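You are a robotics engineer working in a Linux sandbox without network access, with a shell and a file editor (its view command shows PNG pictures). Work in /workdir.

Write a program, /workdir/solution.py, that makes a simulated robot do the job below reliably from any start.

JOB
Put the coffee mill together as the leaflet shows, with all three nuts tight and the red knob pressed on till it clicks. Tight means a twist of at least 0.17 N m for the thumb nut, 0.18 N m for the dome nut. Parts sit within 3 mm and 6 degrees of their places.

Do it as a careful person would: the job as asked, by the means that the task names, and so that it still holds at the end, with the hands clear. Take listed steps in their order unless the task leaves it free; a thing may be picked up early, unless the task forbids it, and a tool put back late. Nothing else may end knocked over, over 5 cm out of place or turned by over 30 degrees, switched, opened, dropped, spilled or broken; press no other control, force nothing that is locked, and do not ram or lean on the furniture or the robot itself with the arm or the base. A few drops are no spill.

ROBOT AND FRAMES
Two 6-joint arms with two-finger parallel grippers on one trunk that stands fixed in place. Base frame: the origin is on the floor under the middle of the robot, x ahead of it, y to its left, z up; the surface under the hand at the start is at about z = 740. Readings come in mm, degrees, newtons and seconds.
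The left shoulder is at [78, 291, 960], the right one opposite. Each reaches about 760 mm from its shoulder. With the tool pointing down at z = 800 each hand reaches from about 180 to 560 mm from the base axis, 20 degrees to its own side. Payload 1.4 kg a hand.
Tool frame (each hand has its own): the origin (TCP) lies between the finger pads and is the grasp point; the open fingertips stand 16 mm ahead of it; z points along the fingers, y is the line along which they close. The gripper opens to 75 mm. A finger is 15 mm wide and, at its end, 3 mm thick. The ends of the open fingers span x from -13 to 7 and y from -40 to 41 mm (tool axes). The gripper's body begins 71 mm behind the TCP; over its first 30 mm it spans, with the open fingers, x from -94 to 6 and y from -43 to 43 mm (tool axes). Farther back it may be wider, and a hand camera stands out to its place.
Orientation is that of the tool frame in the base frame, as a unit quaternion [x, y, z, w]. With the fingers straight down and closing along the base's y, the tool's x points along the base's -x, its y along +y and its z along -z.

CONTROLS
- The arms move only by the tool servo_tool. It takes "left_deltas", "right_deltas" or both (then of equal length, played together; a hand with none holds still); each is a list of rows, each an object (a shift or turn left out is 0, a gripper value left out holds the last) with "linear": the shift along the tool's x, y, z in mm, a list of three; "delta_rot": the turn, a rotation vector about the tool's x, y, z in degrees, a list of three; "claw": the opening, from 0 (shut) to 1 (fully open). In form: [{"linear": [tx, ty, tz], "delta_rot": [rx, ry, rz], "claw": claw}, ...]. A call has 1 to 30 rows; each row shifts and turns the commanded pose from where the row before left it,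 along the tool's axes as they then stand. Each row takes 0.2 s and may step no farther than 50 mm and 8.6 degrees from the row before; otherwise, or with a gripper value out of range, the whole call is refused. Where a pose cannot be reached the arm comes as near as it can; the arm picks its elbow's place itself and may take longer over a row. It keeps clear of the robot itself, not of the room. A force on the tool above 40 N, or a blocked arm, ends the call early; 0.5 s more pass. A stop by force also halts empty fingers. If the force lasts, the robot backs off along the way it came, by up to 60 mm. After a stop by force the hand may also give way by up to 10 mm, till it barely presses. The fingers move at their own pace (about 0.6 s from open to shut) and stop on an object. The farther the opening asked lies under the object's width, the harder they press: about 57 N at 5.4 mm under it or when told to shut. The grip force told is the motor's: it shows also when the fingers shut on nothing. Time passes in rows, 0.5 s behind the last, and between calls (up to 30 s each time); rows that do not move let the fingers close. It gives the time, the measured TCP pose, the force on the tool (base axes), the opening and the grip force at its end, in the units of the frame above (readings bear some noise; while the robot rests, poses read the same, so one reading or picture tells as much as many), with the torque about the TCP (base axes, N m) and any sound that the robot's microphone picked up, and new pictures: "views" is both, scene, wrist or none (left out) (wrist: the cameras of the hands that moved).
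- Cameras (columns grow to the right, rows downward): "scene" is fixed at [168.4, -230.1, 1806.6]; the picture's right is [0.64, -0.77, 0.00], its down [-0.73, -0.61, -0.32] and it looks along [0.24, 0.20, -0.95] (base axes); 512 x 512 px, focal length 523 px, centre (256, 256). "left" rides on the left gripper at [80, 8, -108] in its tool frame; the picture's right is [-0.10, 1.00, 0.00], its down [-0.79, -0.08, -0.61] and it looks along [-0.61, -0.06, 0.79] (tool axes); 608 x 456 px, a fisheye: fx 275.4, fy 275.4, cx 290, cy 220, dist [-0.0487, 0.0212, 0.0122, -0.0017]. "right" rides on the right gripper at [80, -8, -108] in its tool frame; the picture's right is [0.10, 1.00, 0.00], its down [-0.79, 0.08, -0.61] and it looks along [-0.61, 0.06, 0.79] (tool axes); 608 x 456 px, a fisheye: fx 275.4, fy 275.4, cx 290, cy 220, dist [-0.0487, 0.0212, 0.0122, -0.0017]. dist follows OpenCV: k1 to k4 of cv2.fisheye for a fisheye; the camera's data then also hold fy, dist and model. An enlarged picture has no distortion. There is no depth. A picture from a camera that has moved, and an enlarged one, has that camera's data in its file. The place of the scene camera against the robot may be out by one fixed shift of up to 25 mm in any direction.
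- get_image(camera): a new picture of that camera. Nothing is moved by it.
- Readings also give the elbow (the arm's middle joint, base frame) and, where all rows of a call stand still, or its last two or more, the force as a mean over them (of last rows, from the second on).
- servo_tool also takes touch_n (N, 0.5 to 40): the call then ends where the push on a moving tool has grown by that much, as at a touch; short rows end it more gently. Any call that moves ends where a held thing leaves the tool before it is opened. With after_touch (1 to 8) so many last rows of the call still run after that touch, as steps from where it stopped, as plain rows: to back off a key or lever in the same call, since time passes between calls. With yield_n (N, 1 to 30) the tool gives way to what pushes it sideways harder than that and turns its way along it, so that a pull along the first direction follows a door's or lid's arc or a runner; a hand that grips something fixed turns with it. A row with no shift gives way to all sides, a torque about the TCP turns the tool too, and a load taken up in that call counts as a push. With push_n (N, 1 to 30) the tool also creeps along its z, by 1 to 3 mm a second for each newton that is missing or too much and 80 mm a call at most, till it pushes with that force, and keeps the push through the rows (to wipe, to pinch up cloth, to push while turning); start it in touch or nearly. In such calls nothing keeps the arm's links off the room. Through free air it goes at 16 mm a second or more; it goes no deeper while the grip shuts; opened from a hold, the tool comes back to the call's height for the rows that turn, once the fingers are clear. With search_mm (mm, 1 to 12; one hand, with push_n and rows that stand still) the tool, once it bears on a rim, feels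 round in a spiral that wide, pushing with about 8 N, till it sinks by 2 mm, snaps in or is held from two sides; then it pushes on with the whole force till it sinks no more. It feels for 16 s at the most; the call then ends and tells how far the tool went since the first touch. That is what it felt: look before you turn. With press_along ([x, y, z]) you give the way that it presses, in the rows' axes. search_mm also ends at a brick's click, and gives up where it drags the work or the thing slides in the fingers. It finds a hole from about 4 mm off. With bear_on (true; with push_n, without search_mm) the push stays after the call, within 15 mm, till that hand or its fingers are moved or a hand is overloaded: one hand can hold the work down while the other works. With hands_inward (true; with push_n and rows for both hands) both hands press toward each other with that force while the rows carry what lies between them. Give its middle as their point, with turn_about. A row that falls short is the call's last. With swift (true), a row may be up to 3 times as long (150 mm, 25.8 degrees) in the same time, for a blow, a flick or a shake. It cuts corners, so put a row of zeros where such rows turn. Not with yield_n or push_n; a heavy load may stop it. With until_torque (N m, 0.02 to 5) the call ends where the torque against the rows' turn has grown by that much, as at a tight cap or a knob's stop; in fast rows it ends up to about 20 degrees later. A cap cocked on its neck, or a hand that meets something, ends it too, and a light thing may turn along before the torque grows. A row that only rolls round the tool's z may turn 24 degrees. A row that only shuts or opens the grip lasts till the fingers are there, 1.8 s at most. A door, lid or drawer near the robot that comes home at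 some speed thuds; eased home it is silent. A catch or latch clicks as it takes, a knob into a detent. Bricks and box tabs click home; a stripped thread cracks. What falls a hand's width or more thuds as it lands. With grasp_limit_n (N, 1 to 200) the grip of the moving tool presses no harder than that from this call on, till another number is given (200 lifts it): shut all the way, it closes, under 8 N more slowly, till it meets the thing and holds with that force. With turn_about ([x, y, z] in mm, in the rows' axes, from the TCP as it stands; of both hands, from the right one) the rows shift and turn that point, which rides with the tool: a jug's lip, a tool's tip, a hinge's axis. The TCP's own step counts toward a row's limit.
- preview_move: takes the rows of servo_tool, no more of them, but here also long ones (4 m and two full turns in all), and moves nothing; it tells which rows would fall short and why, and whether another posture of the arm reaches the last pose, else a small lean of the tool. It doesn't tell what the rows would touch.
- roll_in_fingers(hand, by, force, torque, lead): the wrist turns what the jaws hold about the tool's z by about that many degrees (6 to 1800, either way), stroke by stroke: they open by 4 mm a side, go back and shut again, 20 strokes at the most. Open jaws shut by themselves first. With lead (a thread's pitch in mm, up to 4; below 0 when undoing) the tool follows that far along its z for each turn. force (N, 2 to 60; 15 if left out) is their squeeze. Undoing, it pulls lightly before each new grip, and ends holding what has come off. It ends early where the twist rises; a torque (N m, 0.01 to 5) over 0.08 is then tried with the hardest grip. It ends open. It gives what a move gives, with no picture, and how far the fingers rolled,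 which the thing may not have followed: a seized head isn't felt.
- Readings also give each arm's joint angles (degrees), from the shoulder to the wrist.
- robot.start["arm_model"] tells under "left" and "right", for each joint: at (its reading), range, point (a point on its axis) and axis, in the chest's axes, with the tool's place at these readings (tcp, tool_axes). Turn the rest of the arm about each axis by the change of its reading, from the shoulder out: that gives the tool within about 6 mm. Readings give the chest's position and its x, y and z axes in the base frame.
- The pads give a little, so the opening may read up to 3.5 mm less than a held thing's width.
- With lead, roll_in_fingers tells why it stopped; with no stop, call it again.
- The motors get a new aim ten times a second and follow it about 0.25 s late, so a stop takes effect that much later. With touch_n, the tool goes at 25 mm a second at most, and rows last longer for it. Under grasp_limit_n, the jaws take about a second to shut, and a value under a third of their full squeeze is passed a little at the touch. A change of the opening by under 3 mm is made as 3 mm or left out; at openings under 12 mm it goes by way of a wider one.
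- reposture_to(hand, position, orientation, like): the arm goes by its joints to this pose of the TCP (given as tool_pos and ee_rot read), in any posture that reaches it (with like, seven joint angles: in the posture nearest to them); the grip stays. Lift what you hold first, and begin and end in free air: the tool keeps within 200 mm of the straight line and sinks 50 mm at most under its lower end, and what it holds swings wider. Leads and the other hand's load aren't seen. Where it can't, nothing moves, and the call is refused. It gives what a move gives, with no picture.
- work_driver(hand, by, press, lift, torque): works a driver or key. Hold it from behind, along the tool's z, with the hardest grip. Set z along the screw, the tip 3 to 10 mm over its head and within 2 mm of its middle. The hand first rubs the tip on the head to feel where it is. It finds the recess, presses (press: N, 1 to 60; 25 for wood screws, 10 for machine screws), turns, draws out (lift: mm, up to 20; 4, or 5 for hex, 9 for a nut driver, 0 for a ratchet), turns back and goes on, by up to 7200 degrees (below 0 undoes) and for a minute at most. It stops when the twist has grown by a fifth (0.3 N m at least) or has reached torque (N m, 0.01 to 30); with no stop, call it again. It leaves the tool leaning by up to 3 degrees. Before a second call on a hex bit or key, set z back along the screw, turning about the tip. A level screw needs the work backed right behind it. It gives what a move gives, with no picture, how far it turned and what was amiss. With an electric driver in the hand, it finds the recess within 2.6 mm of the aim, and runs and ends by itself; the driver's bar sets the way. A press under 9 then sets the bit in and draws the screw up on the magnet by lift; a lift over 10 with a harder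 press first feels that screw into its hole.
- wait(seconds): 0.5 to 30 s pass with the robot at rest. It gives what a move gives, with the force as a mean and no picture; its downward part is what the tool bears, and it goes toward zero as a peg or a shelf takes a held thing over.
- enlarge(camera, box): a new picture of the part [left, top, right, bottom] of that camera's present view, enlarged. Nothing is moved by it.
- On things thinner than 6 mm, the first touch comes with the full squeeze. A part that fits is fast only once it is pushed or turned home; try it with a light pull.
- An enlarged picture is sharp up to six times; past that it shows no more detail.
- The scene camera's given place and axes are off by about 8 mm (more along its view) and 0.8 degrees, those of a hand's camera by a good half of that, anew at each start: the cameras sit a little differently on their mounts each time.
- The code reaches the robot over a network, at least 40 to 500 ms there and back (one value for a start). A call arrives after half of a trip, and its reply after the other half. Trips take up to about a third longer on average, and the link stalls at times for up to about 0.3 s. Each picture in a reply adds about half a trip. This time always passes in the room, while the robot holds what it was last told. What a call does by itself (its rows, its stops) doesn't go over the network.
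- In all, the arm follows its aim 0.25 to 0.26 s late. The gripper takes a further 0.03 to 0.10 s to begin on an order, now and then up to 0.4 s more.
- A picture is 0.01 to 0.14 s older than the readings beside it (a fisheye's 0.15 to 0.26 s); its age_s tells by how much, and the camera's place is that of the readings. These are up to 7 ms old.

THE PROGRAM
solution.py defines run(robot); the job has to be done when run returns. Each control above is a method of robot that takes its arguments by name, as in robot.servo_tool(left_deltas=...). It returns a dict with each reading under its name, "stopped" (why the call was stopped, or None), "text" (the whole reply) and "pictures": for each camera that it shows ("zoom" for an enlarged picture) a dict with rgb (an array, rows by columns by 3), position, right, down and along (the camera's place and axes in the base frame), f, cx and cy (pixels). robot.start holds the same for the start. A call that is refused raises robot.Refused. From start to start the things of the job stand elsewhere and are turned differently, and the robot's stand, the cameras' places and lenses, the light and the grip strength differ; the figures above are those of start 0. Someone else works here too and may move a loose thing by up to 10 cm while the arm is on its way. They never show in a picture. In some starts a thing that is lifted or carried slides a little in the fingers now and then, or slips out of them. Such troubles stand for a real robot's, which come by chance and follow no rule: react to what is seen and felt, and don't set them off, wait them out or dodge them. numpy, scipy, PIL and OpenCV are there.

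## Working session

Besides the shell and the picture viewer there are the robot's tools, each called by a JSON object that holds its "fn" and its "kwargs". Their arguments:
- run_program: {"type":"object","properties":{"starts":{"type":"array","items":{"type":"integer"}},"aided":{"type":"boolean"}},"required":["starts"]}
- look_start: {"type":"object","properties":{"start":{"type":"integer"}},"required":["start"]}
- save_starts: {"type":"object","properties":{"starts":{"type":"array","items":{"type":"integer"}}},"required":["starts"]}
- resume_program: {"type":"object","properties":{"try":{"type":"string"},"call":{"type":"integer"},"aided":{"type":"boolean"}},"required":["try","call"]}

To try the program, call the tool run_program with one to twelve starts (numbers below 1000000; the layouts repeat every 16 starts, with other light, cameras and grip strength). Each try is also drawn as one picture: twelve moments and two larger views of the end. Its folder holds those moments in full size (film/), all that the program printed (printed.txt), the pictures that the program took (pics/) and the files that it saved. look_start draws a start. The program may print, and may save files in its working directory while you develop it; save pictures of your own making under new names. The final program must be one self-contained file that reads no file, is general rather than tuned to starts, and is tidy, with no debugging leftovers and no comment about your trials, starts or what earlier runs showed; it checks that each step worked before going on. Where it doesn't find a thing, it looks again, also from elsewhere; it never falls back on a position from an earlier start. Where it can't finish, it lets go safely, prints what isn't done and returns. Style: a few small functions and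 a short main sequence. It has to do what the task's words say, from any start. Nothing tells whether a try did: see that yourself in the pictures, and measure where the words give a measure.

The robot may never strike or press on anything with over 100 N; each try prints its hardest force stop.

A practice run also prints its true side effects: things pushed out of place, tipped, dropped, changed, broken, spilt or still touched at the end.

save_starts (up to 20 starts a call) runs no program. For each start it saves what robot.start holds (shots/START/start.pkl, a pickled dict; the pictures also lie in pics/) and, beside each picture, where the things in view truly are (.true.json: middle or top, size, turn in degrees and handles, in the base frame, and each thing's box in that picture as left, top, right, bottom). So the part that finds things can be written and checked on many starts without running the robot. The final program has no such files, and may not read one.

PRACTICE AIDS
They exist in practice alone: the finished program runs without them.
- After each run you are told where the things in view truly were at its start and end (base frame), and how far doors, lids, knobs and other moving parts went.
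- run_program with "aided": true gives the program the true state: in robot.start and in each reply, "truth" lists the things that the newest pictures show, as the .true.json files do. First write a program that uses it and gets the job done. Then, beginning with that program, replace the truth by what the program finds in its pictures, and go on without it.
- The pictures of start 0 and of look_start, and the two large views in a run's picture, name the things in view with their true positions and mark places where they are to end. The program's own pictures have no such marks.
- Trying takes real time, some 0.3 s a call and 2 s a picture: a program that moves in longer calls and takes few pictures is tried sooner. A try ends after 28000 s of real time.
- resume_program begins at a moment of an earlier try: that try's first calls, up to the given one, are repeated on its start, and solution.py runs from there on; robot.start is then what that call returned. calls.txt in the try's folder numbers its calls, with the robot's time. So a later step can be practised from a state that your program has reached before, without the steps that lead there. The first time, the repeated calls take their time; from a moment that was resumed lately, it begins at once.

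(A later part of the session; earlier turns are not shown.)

```bash
cd /workdir && cp solution.py solution_042.py && cp -r src src_042 && ls src dev && wc -l src/*.py && sed -n 2075,2586p solution.py
```

```text
dev:
__pycache__
armerr.py
around.py
build.py
cal.pkl
cal0.pkl
cal12.pkl
cal14.pkl
calfit.py
casefit.py
casefits.pkl
casefits2.pkl
ck.pkl
ck.py
ck1.py
ck2.py
dev.py
dimfit.py
e1.py
e2.py
e3.py
e4.py
e5.py
ed.py
end41.py
exp_steps.py
ins.py
j.py
jj.sh
kin.py
l.sh
lay.py
leaf.png
leaf.py
lib0.py
m.png
m.py
m1.png
m1.txt
m13.txt
m2.txt
m5.txt
mill.py
mock.py
mock0.txt
mock1.txt
mock2.py
mock_a.txt
mosaic.png
nuts.py
p1.py
parts.png
parts0.py
parts1.py
r.sh
rect.py
rep.py
set.pkl
sh.py
sheet.py
sheet0.png
sheet1.png
side.py
sq.pkl
sq1.py
sq2.py
t.py
t2.py
t3.py
t4.py
t_clear.py
t_drawer.py
t_f.py
t_f2.py
t_f3.py
t_fork.py
t_knob.py
t_marg.py
t_route.py
t_set.py
v.sh
vis0.py
zo.py

src:
a_geometry.py
b_vision.py
c_parts.py
d_arm.py
e_calibration.py
f_world.py
g_survey.py
h_finding.py
i_handling.py
j_fitting.py
k_screwing.py
l_case.py
m_crank.py
z_main.py
   162 src/a_geometry.py
   291 src/b_vision.py
   105 src/c_parts.py
   219 src/d_arm.py
    60 src/e_calibration.py
   187 src/f_world.py
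    74 src/g_survey.py
   219 src/h_finding.py
   349 src/i_handling.py
   235 src/j_fitting.py
   185 src/k_screwing.py
   194 src/l_case.py
   185 src/m_crank.py
   136 src/z_main.py
  2601 total
    bench.named("hopper")[0].seat.watch(3)
    taken = [other.local[:2, 3] for other in bench.fitted("thumb nut")]
    stud = min((stud for stud in STUDS if all(norm(place - stud) > 9 for place in taken)),
               key=lambda stud: norm(apply(bench.case.pose, (*stud, 0)) - nut.middle()))
    arm = max(bench.arms, key=lambda arm: stroke(arm.side, bench.case.pose, stud))
    Screwing(bench, nut, arm, stud).finish()


# ---------------------------------------------------------------- the case and its drawer

DRAWER_HOME, PULL = shift(0, -62, 12), np.array([0, -26.7, 24.5])
BUILT_UP = Shape().turned((42, TOP), (42, 205)).block((-73, 73), (-73, 73), (60, 124))
BUILT_UP.block((-48, 48), (-92, 0), (12, 57)).block((0, 98), (-16, 16), (166, 204))


def awkwardness(case):
    """How hard it is for upright hands to turn the three nuts when the case stands so; at 9 they can't."""
    reach = min(norm(case[:2, 3] - shoulder(side)[:2]) for side in SIDES)
    strokes = [max(stroke(side, case, stud) for side in SIDES) for stud in STUDS]
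    if not 260 < reach < 375 or min(strokes) < 50:
        return 9
    return sum(100 / stroke for stroke in strokes) - 1.6 + max(0, reach - 355) / 40 + abs(case[1, 3]) / 400


def pushes(bench):
    """The ways of setting the shut fingers against the drawer's pull."""
    for yaw, tilt, lean_out in product(range(0, 360, 30), (0, 16, 32, 48), (12, 24)):
        hand = about((0, 0, 21), (lean_out, 0, 0)) @ pinching((0, 0, 21), yaw, tilt)
        skin = apply(hand, gripper(0).skin)
        for arm in bench.arms:
            yield Grip(arm, shift(y=PULL[1] - skin[skin[:, 2] < 33, 1].max()) @ hand, -SPARE)


def drawer_fits(bench, case):
    """Tells whether the hands can slide the drawer in when the case stands so."""
    trial, drawer = Bench(bench.arms, case), Thing("drawer", case @ DRAWER_HOME)
    trial.things += [thing for thing in bench.things if thing.kind not in SHAPES]
    out = case[:3, :3] @ (0, -1, 0)
    return (min(thing.gap(drawer.skin() + 125 * out) for thing in trial.things[1:]) > 12
            and any(grip.ease(trial, frame(out * DRAWER_LEFT_OUT) @ drawer.pose, 80 * out + (0, 0, 30), ()) > 0.6
                    for grip in grips(trial, drawer, drawer.pose, (0, 16, 32)) if grip.pose[1, 3] < 10)
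            and any(push.ease(trial, drawer.pose, 65 * out + (0, 0, 20), ()) > 0.5 for push in pushes(trial)))


def can_take(bench, part):
    return any(grip.ease(bench, part.pose, hover(part), [part]) > EASY for grip in grips(bench, part, part.pose))


def hemmed_in(bench, case):
    """The parts that can be taken now, but not when the mill is built up there."""
    bare, built = Bench(bench.arms, case), Bench(bench.arms, case)
    bare.things += [thing for thing in bench.things[2:] if thing.carrier is None]
    built.things = bare.things + [Thing("mill", case, BUILT_UP)]
    return [part for part in bench.loose()
            if not can_take(bare if part.kind in KIT[:2] else built, part) and can_take(bench, part)]


def zone(start, goal, lane):
    """The corners of the ground that the case needs on its way, and the drawer before it."""
    plinth, before = list(product((-70, 70), (-70, 70), [0])), list(product((-44, 44), (-200, -70), [0]))
    corners = [apply(between(start, goal, share), plinth) for share in np.linspace(0, 1, 13)]
    return corners + [apply(goal, before)] * lane


def stand_for(bench, lane):
    """The best pose for the case, with a lane for the drawer or handy for the nuts, and what is in the way."""
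    now, options = on_mat(*bench.case.pose[:2, 3], heading(bench.case.pose[:3, 0])), []
    for dx, dy, by in product(range(-300, 141, 20), range(-160, 161, 20), range(-180, 180, 12)):
        case = shift(dx, dy) @ now @ turn(z=by)
        effort = (np.hypot(dx, dy) / 250 + abs(by) / 150 + (by / 130) ** 2 + 1) * any((dx, dy, by))
        later = min(awkwardness(case), 1.8 + norm(case[:2, 3] - (300, 0)) / 250 if lane else 9)
        if bench.trunk.pose[0, 3] + 265 < case[0, 3] < 600 and later < 9:
            options.append((effort + later, case, any((dx, dy, by))))
    things = [thing for thing in bench.things if thing.carrier is None and thing not in (bench.case, bench.trunk)]
    costs = [{"spindle": 2.5, "drawer": 1.5}.get(thing.kind, 1) if thing.kind in KIT and can_take(bench, thing) else 99
             for thing in things]
    marks = np.array([footprint([thing.skin()], 16) for thing in things] + [~bench.inside(-5)])
    marks[:, footprint([bench.case.skin()], 3)] = False
    lane_marks = marks & np.array([thing.kind != "drawer" for thing in things] + [True])[:, None, None]
    least, plan = 50, None
    for effort, case, moves in sorted(options, key=lambda option: option[0]):
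        if effort < least:
            blocking = marks[:, footprint(zone(now, case, False))].any(1)
            blocking |= lane_marks[:, footprint(zone(case, case, lane))].any(1)
            cost = effort + np.dot(costs + [99], blocking)
            if cost < least and (not lane or drawer_fits(bench, case)):
                least, plan = cost, (case if moves else None, list(compress(things, blocking)))
    if plan is None:
        raise Failed("there is no good place for the case")
    return plan


def skim(bench, goal):
    """Carries the case toward a pose, just over the mat, as far as one grip serves."""
    case = bench.case
    pairs = rated(bench, case, case.pose, grips(bench, case, case.pose, TILTS[:6]))
    for share in (1, 0.7, 0.5, 0.3):
        stop = between(level(case.pose), goal, share)
        halfway = between(level(case.pose), goal, share / 2)
        passing = [(ease, grip) for ease, grip in pairs if grip.ease(bench, halfway, hover(case), [case]) > 0]
        if plan := choose(bench, case, passing, [stop], hover(case)):
            break
    else:
        raise Failed("no grip serves for the case")
    grip, arm = plan[0], plan[0].arm
    take(bench, case, grip)
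    start = level(case.pose)
    steps = int(norm(untwist(inv(start) @ stop) / (10, 10, 10, 4, 4, 4))) + 1
    arm.move(above(start @ inv(case.local), 14))
    arm.follow([arm.solve(above(between(start, stop, k / steps) @ inv(case.local), 14)) for k in range(1, steps + 1)])
    arm.move(above(stop @ inv(case.local), 5))
    arm.load = NO_LOAD
    arm.move(above(stop @ inv(case.local), 2))
    let_go(arm, case, hover(case))
    see_mill(bench, arm.look(case.middle(), 140))


def find_case(bench):
    """Looks for the case where it was, and then all round there."""
    case = bench.case
    view = bench.watch(case.middle(), 170, [case, *bench.carried(case)])
    now = on_mat(*case.pose[:2, 3], heading(case.pose[:3, 0]))
    case.put(now)
    pose, found, _ = see_case(view, now, bench.solids([case]))
    if found < 0.6:
        view = view.arm.look()
        guesses = [shift(x, y) @ now @ turn(z=yaw)
                   for x, y, yaw in product((-70, 0, 70), (-70, 0, 70), range(-40, 41, 8))]
        case.put(seek(view, CASE, guesses, 45, within(15, 3), tries=8, slack=3)[0])
        view = bench.watch(case.middle(), 170, [case, *bench.carried(case)])
        pose, found, _ = see_case(view, case.pose, bench.solids([case]))
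    case.put(now if found < 0.5 else pose)
    if found < 0.5:
        raise Failed("the case was not found")


def stand_case(bench, lane):
    """Clears the ground that is needed and moves the case, till it stands well."""
    for _ in range(5):
        goal, blocking = stand_for(bench, lane)
        stand = bench.case.pose if goal is None else goal
        blocking += [part for part in hemmed_in(bench, stand) if part not in blocking]
        later = stand if awkwardness(stand) < 1.8 else on_mat(300, 0, heading(stand[:3, 0]))
        bench.reserved = footprint(zone(level(bench.case.pose), stand, lane) + zone(stand, later, False), 20)
        for part in sorted(blocking, key=lambda part: -norm(part.middle() - bench.case.middle())):
            carry(bench, part, shifting(bench, part))
        if goal is None:
            return
        skim(bench, goal)
    raise Failed("the case does not come to stand well")


def push_home(bench, drawer):
    """Pushes the drawer in by its pull, with the shut fingers."""
    home = bench.case.pose @ DRAWER_HOME
    _, ahead, higher = apply(inv(home) @ drawer.pose, PULL) - PULL
    out = 9 - ahead
    push = max(pushes(bench), key=lambda push: push.ease(bench, home, -out * home[:3, 1], [drawer])
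               * (1.2 if norm(push.arm.pose[:3, 3] - home[:3, 3]) < 200 else 1))
    arm = push.arm

    def hand(out, up=0):
        return bench.case.pose @ DRAWER_HOME @ shift(0, -out, up) @ push.pose

    arm.jaws(0)
    bench.travel(arm, hand(out, 25))
    see_mill(bench, arm.look(bench.case.middle(), 140))
    arm.move(hand(out, 0.7 * higher), 1.5)
    arm.follow(arm.straight(hand(-8), step=6))
    arm.move(hand(12))
    drawer.put(bench.case.pose @ DRAWER_HOME, bench.case)
    bench.travel(arm, raised(arm, arm.joints, 100))


def shut_drawer(bench, drawer):
    """Looks at the drawer in the case, and pushes it till it is home."""
    drawer.seat.local = DRAWER_HOME
    for tolerance in (1.5, 2, 2.5, 2.5, 2.8):
        drawer.seat.watch(70, 0.5)
        if drawer.seat.miss()[2] < tolerance:
            return
        push_home(bench, drawer)
    raise Failed("the drawer does not go home")


def insert_drawer(bench, drawer):
    if drawer.carrier is None or drawer.seat.miss()[2] > 90:
        stand_case(bench, True)
        bench.reserved[:] = False
        fitting = Fitting(bench, drawer, [0], (0, -62))
        fitting.enter(fitting.seat.entries[0], 16)
        fitting.look()
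        fitting.slide(DRAWER_LEFT_OUT)
        let_go(fitting.arm, drawer, (0, 0, 30), bench.case)
    shut_drawer(bench, drawer)


# ---------------------------------------------------------------- the crank, its nut and its knob

SWEEP = Shape().turned((32, 190), (112, 258), (130, 298), (130, 420), outline=False)
PLAY = 0.7  # by how many degrees the crank trails the fingers that lead it


def see_square(bench, spindle):
    """Finds how the spindle's square end is turned."""
    view = bench.watch(apply(spindle.pose, (0, 0, 80)), 45, bench.carried(bench.case))
    see_mill(bench, view)
    see_spindle(bench, view)
    others = bench.solids([spindle]) + spindle.solids()
    pose, _ = best(fit([view], SQUARE, spindle.pose @ turn(z=yaw), within(0.3, (0.1, 0.1, 1)), 0.3, others)
                   for yaw in range(0, 90, 3))
    spindle.put(spindle.pose @ turn(z=heading((inv(spindle.pose) @ pose)[:3, 0])), bench.case)


def mount_crank(bench, crank):
    """Sets the crank on the spindle's tip, and tries it a little turned either way till it takes the square."""
    if seated(crank):
        return
    if crank.carrier is None:
        see_square(bench, bench.named("spindle")[0])
    fitting = Fitting(bench, crank, range(0, 360, 90), usable=lambda grip: grip.width > 20 and slant(grip.pose) < 35)
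    fitting.enter(fitting.seat.entries[0])
    first = fitting.seat.local
    for yaw in (0, 5, -5, 10, -10, 15, -15, 22, -22):
        fitting.arm.move(fitting.hand(13))
        fitting.seat.local = first @ turn(z=yaw)
        fitting.arm.move(fitting.hand(13), 1.5)
        if fitting.lower(-2, 2.5, (0.8,)):
            break
    else:
        raise Failed("the crank does not take the square")
    fitting.leave()
    if not seated(crank):
        raise Failed("the crank is not on its seat")


def crank_at(bench, angle):
    """The crank's pose when it points so far from the case's x."""
    crank = bench.named("crank")[0]
    return bench.case.pose @ turn(z=angle - heading(crank.local[:3, 0])) @ crank.local


def watch_crank(bench):
    """Looks where the crank points, from the case's x."""
    crank = bench.named("crank")[0]
    view = bench.watch(apply(crank.pose, (20, 0, -20)), 120, bench.carried(bench.case))
    see_mill(bench, view)
    if not see_crank(bench, view, 180):
        raise Failed("the crank is not to be seen")
    return heading(crank.local[:3, 0])


def forks(bench, arms, yaws, tilts):
    """The ways of putting two fingers round the crank's end, or round the knob on it."""
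    height, width = (27, 27) if bench.carried(bench.named("crank")[0]) else (1, 20)
    hands = [pinching((82, 0, height + (tilt / 24) ** 2), yaw, tilt)
             @ shift(z=(tilt / 20) ** 2 * np.cos(np.radians(2 * yaw))) for yaw, tilt in product(yaws, tilts)]
    return [Grip(arm, hand, width) for arm, hand in product(arms, hands)]


def fork(bench, grip):
    """Puts two fingers round the crank's end, with a little play."""
    arm, crank = grip.arm, bench.named("crank")[0]
    arm.jaws(grip.opening + 8)
    bench.travel(arm, above(crank.pose @ grip.pose, 40))
    arm.resync()
    view = arm.look(apply(crank.pose, (40, 0, -20)), 120)
    see_mill(bench, view)
    see_crank(bench, view)
    arm.move(above(crank.pose @ grip.pose, 40), 3)
    arm.move(crank.pose @ grip.pose, 1.5)
    with suppress(Slipped):
        arm.jaws(grip.width + 2)


def unfork(arm):
    arm.busy = False
    arm.resync()
    arm.jaws(arm.width + SPARE + 6)
    arm.move(above(arm.pose, 40))


def lead_round(grip, poses):
    """Leads the crank through these poses; that it rattles between the fingers does no harm."""
    for k in range(1, len(poses), 6):
        with suppress(Slipped):
            grip.arm.follow([grip.arm.solve(pose @ grip.pose) for pose in poses[k:k + 6]])
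    with suppress(Slipped):
        grip.arm.settle(poses[-1] @ grip.pose, 0.8)


def turn_crank(bench, wanted, tolerance):
    """Leads the crank round till it points the wanted way."""
    crank = bench.named("crank")[0]
    turning = [crank, *bench.carried(crank)]
    for _ in range(6):
        angle = watch_crank(bench)
        by = wrap(wanted - angle)
        if abs(by) < tolerance:
            return
        ways = product((1, 0.6, 0.3), forks(bench, bench.arms, (0, 30, -30, 180, 150, 210), (0, 20, 40)))
        options = [(share * min(grip.ease(bench, crank_at(bench, angle + by * part), hover(crank), turning)
                                for part in (0, share / 2, share)) ** 0.3, share, grip) for share, grip in ways]
        worth, share, grip = max(options, key=lambda option: option[0])
        if worth == 0:
            raise Failed("no hand gets to the crank")
        fork(bench, grip)
        end = angle + by * share + PLAY * np.sign(by)
        lead_round(grip, [crank_at(bench, step) for step in np.linspace(angle, end, int(abs(end - angle) / 5) + 2)])
        crank.put(crank_at(bench, end), bench.case)
        unfork(grip.arm)
    raise Failed("the crank does not point the right way")


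def steadying(bench, arm):
    """Where the crank should point for this hand to hold it, clear of the one that turns the nut, and the grip."""
    crank, now, options = bench.named("crank")[0], watch_crank(bench), []
    sweep = Thing("sweep", bench.case.pose, SWEEP)
    for by, grip in product(range(-180, 180, 12), forks(bench, [arm], (180, 165, 150, 195), (60, 70, 80))):
        pose = crank_at(bench, now + by)
        ease = grip.ease(bench, pose, hover(crank), [crank]) / (1 - slant(grip.pose) / 100)
        if ease > 0:
            room = min(sweep.gap(apply(above(pose @ grip.pose, up), gripper(grip.opening).skin)) for up in (0, 20))
            options.append((ease + min(room, 10) / 30 - abs(by) / 1000 - 0.2 * (by != 0), now + by, grip))
    if not options:
        raise Failed("no hand gets to the crank")
    return max(options, key=lambda option: option[0])[1:]


def screw_dome_nut(bench, nut):
    """One hand holds the crank while the other turns the nut."""
    arm = min(bench.arms, key=lambda arm: norm(bench.case.pose[:2, 3] - shoulder(arm.side)[:2]))
    angle, grip = steadying(bench, bench.other(arm))
    if abs(wrap(angle - heading(bench.named("crank")[0].local[:3, 0]))) > 5:
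        turn_crank(bench, angle, 5)
    screwing = Screwing(bench, nut, arm, (0, 0))
    arm.busy = True
    fork(bench, grip)
    arm.busy, grip.arm.busy = False, True
    screwing.finish()
    bench.park(arm)
    unfork(grip.arm)


def press_knob(bench, knob):
    """Presses on the knob with the fingertips, harder and harder, till it clicks."""
    tips = [Grip(arm, pinching((0, 0, 35.5), yaw, tilt), 7 - SPARE)
            for arm, yaw, tilt in product(bench.arms, ROUND, (0, 10, 20))]
    pairs = rated(bench, knob, knob.pose, tips)
    if not pairs:
        raise Failed("no hand gets to the knob")
    arm, on_top = pairs[0][1].arm, pairs[0][1].pose
    approach(bench, knob, pairs[0][1])
    try:
        for force in range(6, 31 if bench.mishaps else 27, 4):
            if not arm.clicks:
                arm.load = ((0, 0, 16), -force)
                arm.move(knob.seat.pose() @ on_top)
    finally:
        arm.load = NO_LOAD
    arm.move(above(arm.pose, 30))


def mount_knob(bench, knob):
    if not knob.mounted():
        turn_crank(bench, 0, 3)
        fitting = Fitting(bench, knob, ROUND, (82, 0), lambda grip: slant(grip.pose) < 30)
        for arm in bench.arms:
            arm.clicks = 0
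        fitting.enter(fitting.seat.entries[0])
        fitting.slide(3)
        fitting.leave()
    if not any(arm.clicks for arm in bench.arms):
        press_knob(bench, knob)
    knob.seat.watch(8)
    if not (any(arm.clicks for arm in bench.arms) and seated(knob)):
        raise Failed("the knob did not click home")


# ---------------------------------------------------------------- the job

def withdraw(bench, arm):
    """Takes a hand back from its work, with the part that it still holds."""
    arm.busy = False
    arm.resync()
    for thing in bench.carried(arm):
        if thing is bench.case or arm.width < 3:
            thing.put(thing.pose)
            thing.astray, arm.load = True, NO_LOAD
    if not bench.carried(arm):
        arm.jaws(min(OPEN, arm.width + SPARE))
    if arm.haven is not None:
        haven, arm.haven = arm.haven, None
        arm.shunned.append(arm.bound_for)
        arm.move(haven)


def free_hands(bench):
    for arm in bench.arms:
        withdraw(bench, arm)
    for part in [part for arm in bench.arms for part in bench.carried(arm)]:
        carry(bench, part, shifting(bench, part))


def on_mill(part, enough):
    """Looks from two sides whether a part that was on its way to its seat has come to rest there."""
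    for aside in (0, 40) if part.seat else ():
        with suppress(Lost):
            part.seat.watch(part.seat.clear, enough, aside)
            part.astray = False
            return True
    return False


def recover(bench):
    """After a mishap: frees the hands, and finds the case and whatever has gone astray."""
    free_hands(bench)
    find_case(bench)
    astray = [part for part in bench.things if part.astray and part.kind in KIT and not part.fitted]
    gone = [part for part in astray if not on_mill(part, 0.6)]
    for part in gone:
        bench.things.remove(part)
        bench.last_seen = part.middle()
    if missing(bench) - {"block"}:
        survey(bench, bench.last_seen)
    unseen = missing(bench) - {"thumb nut"}  # the hopper's bare ear looks too like that one
    bench.things += [part for part in gone if part.kind in unseen and on_mill(part, 0.42)]


def next_part(bench, kind):
    """The part of a kind that is to be fitted next: one that is on the mill already, or else the nearest."""
    parts = [part for part in bench.named(kind) if not part.fitted]
    if not parts:
        raise Failed(f"the {kind} was not found")
    return min(parts, key=lambda part: part.pose[0, 3] * (part.carrier is None))


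def persist(bench, work):
    """Does a piece of work, putting things in order and trying again after a mishap."""
    for bench.mishaps in range(7):
        try:
            if bench.mishaps:
                recover(bench)
            return work()
        except (Failed, ValueError) as mishap:
            print(f"Held up: {mishap}.")
    raise Failed("it went wrong too often")


def assemble(bench, kind, step):
    part = next_part(bench, kind)
    step(bench, part)
    part.fitted = True


def mount_spindle(bench, spindle):
    if spindle.carrier is None:
        stand_case(bench, False)
        shut_drawer(bench, bench.named("drawer")[0])
    mount(bench, spindle)


def mount_bush(bench, bush):
    bench.named("hopper")[0].seat.watch(3)
    mount(bench, bush)


def last_touches(bench):
    turn_crank(bench, 0, 1.2)
    shut_drawer(bench, bench.named("drawer")[0])


STEPS = (
    ("drawer", insert_drawer),
    ("spindle", mount_spindle),
    ("ring burr", lambda bench, ring: mount(bench, ring, (0, 180))),
    ("hopper", lambda bench, hopper: mount(bench, hopper, (45, 225))),
    ("thumb nut", screw_thumb_nut),
    ("thumb nut", screw_thumb_nut),
    ("bush", mount_bush),
    ("lid", mount),
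    ("collar", mount),
    ("crank", mount_crank),
    ("dome nut", screw_dome_nut),
    ("knob", mount_knob),
)


def leave_off(bench):
    """Sets down whatever is still held, and takes the hands clear."""
    for work in [lambda: free_hands(bench)] + [lambda arm=arm: bench.park(arm) for arm in bench.arms]:
        for _ in range(3):
            with suppress(Failed, ValueError):
                work()
                break


def run(robot):
    arms, bench = [Arm(robot, side) for side in SIDES], None
    to_do = [kind for kind, _ in STEPS] + ["last check"]
    try:
        bench = Bench(arms, calibrate(arms))
        persist(bench, lambda: survey(bench))
        for kind, step in STEPS:
            persist(bench, lambda: assemble(bench, kind, step))
            to_do.pop(0)
        persist(bench, lambda: last_touches(bench))
        print("The mill is together.")
    except Failed as mishap:
        print(f"Stopped, as {mishap}. Not done: {', '.join(to_do)}.")
    if bench:
        leave_off(bench)
```

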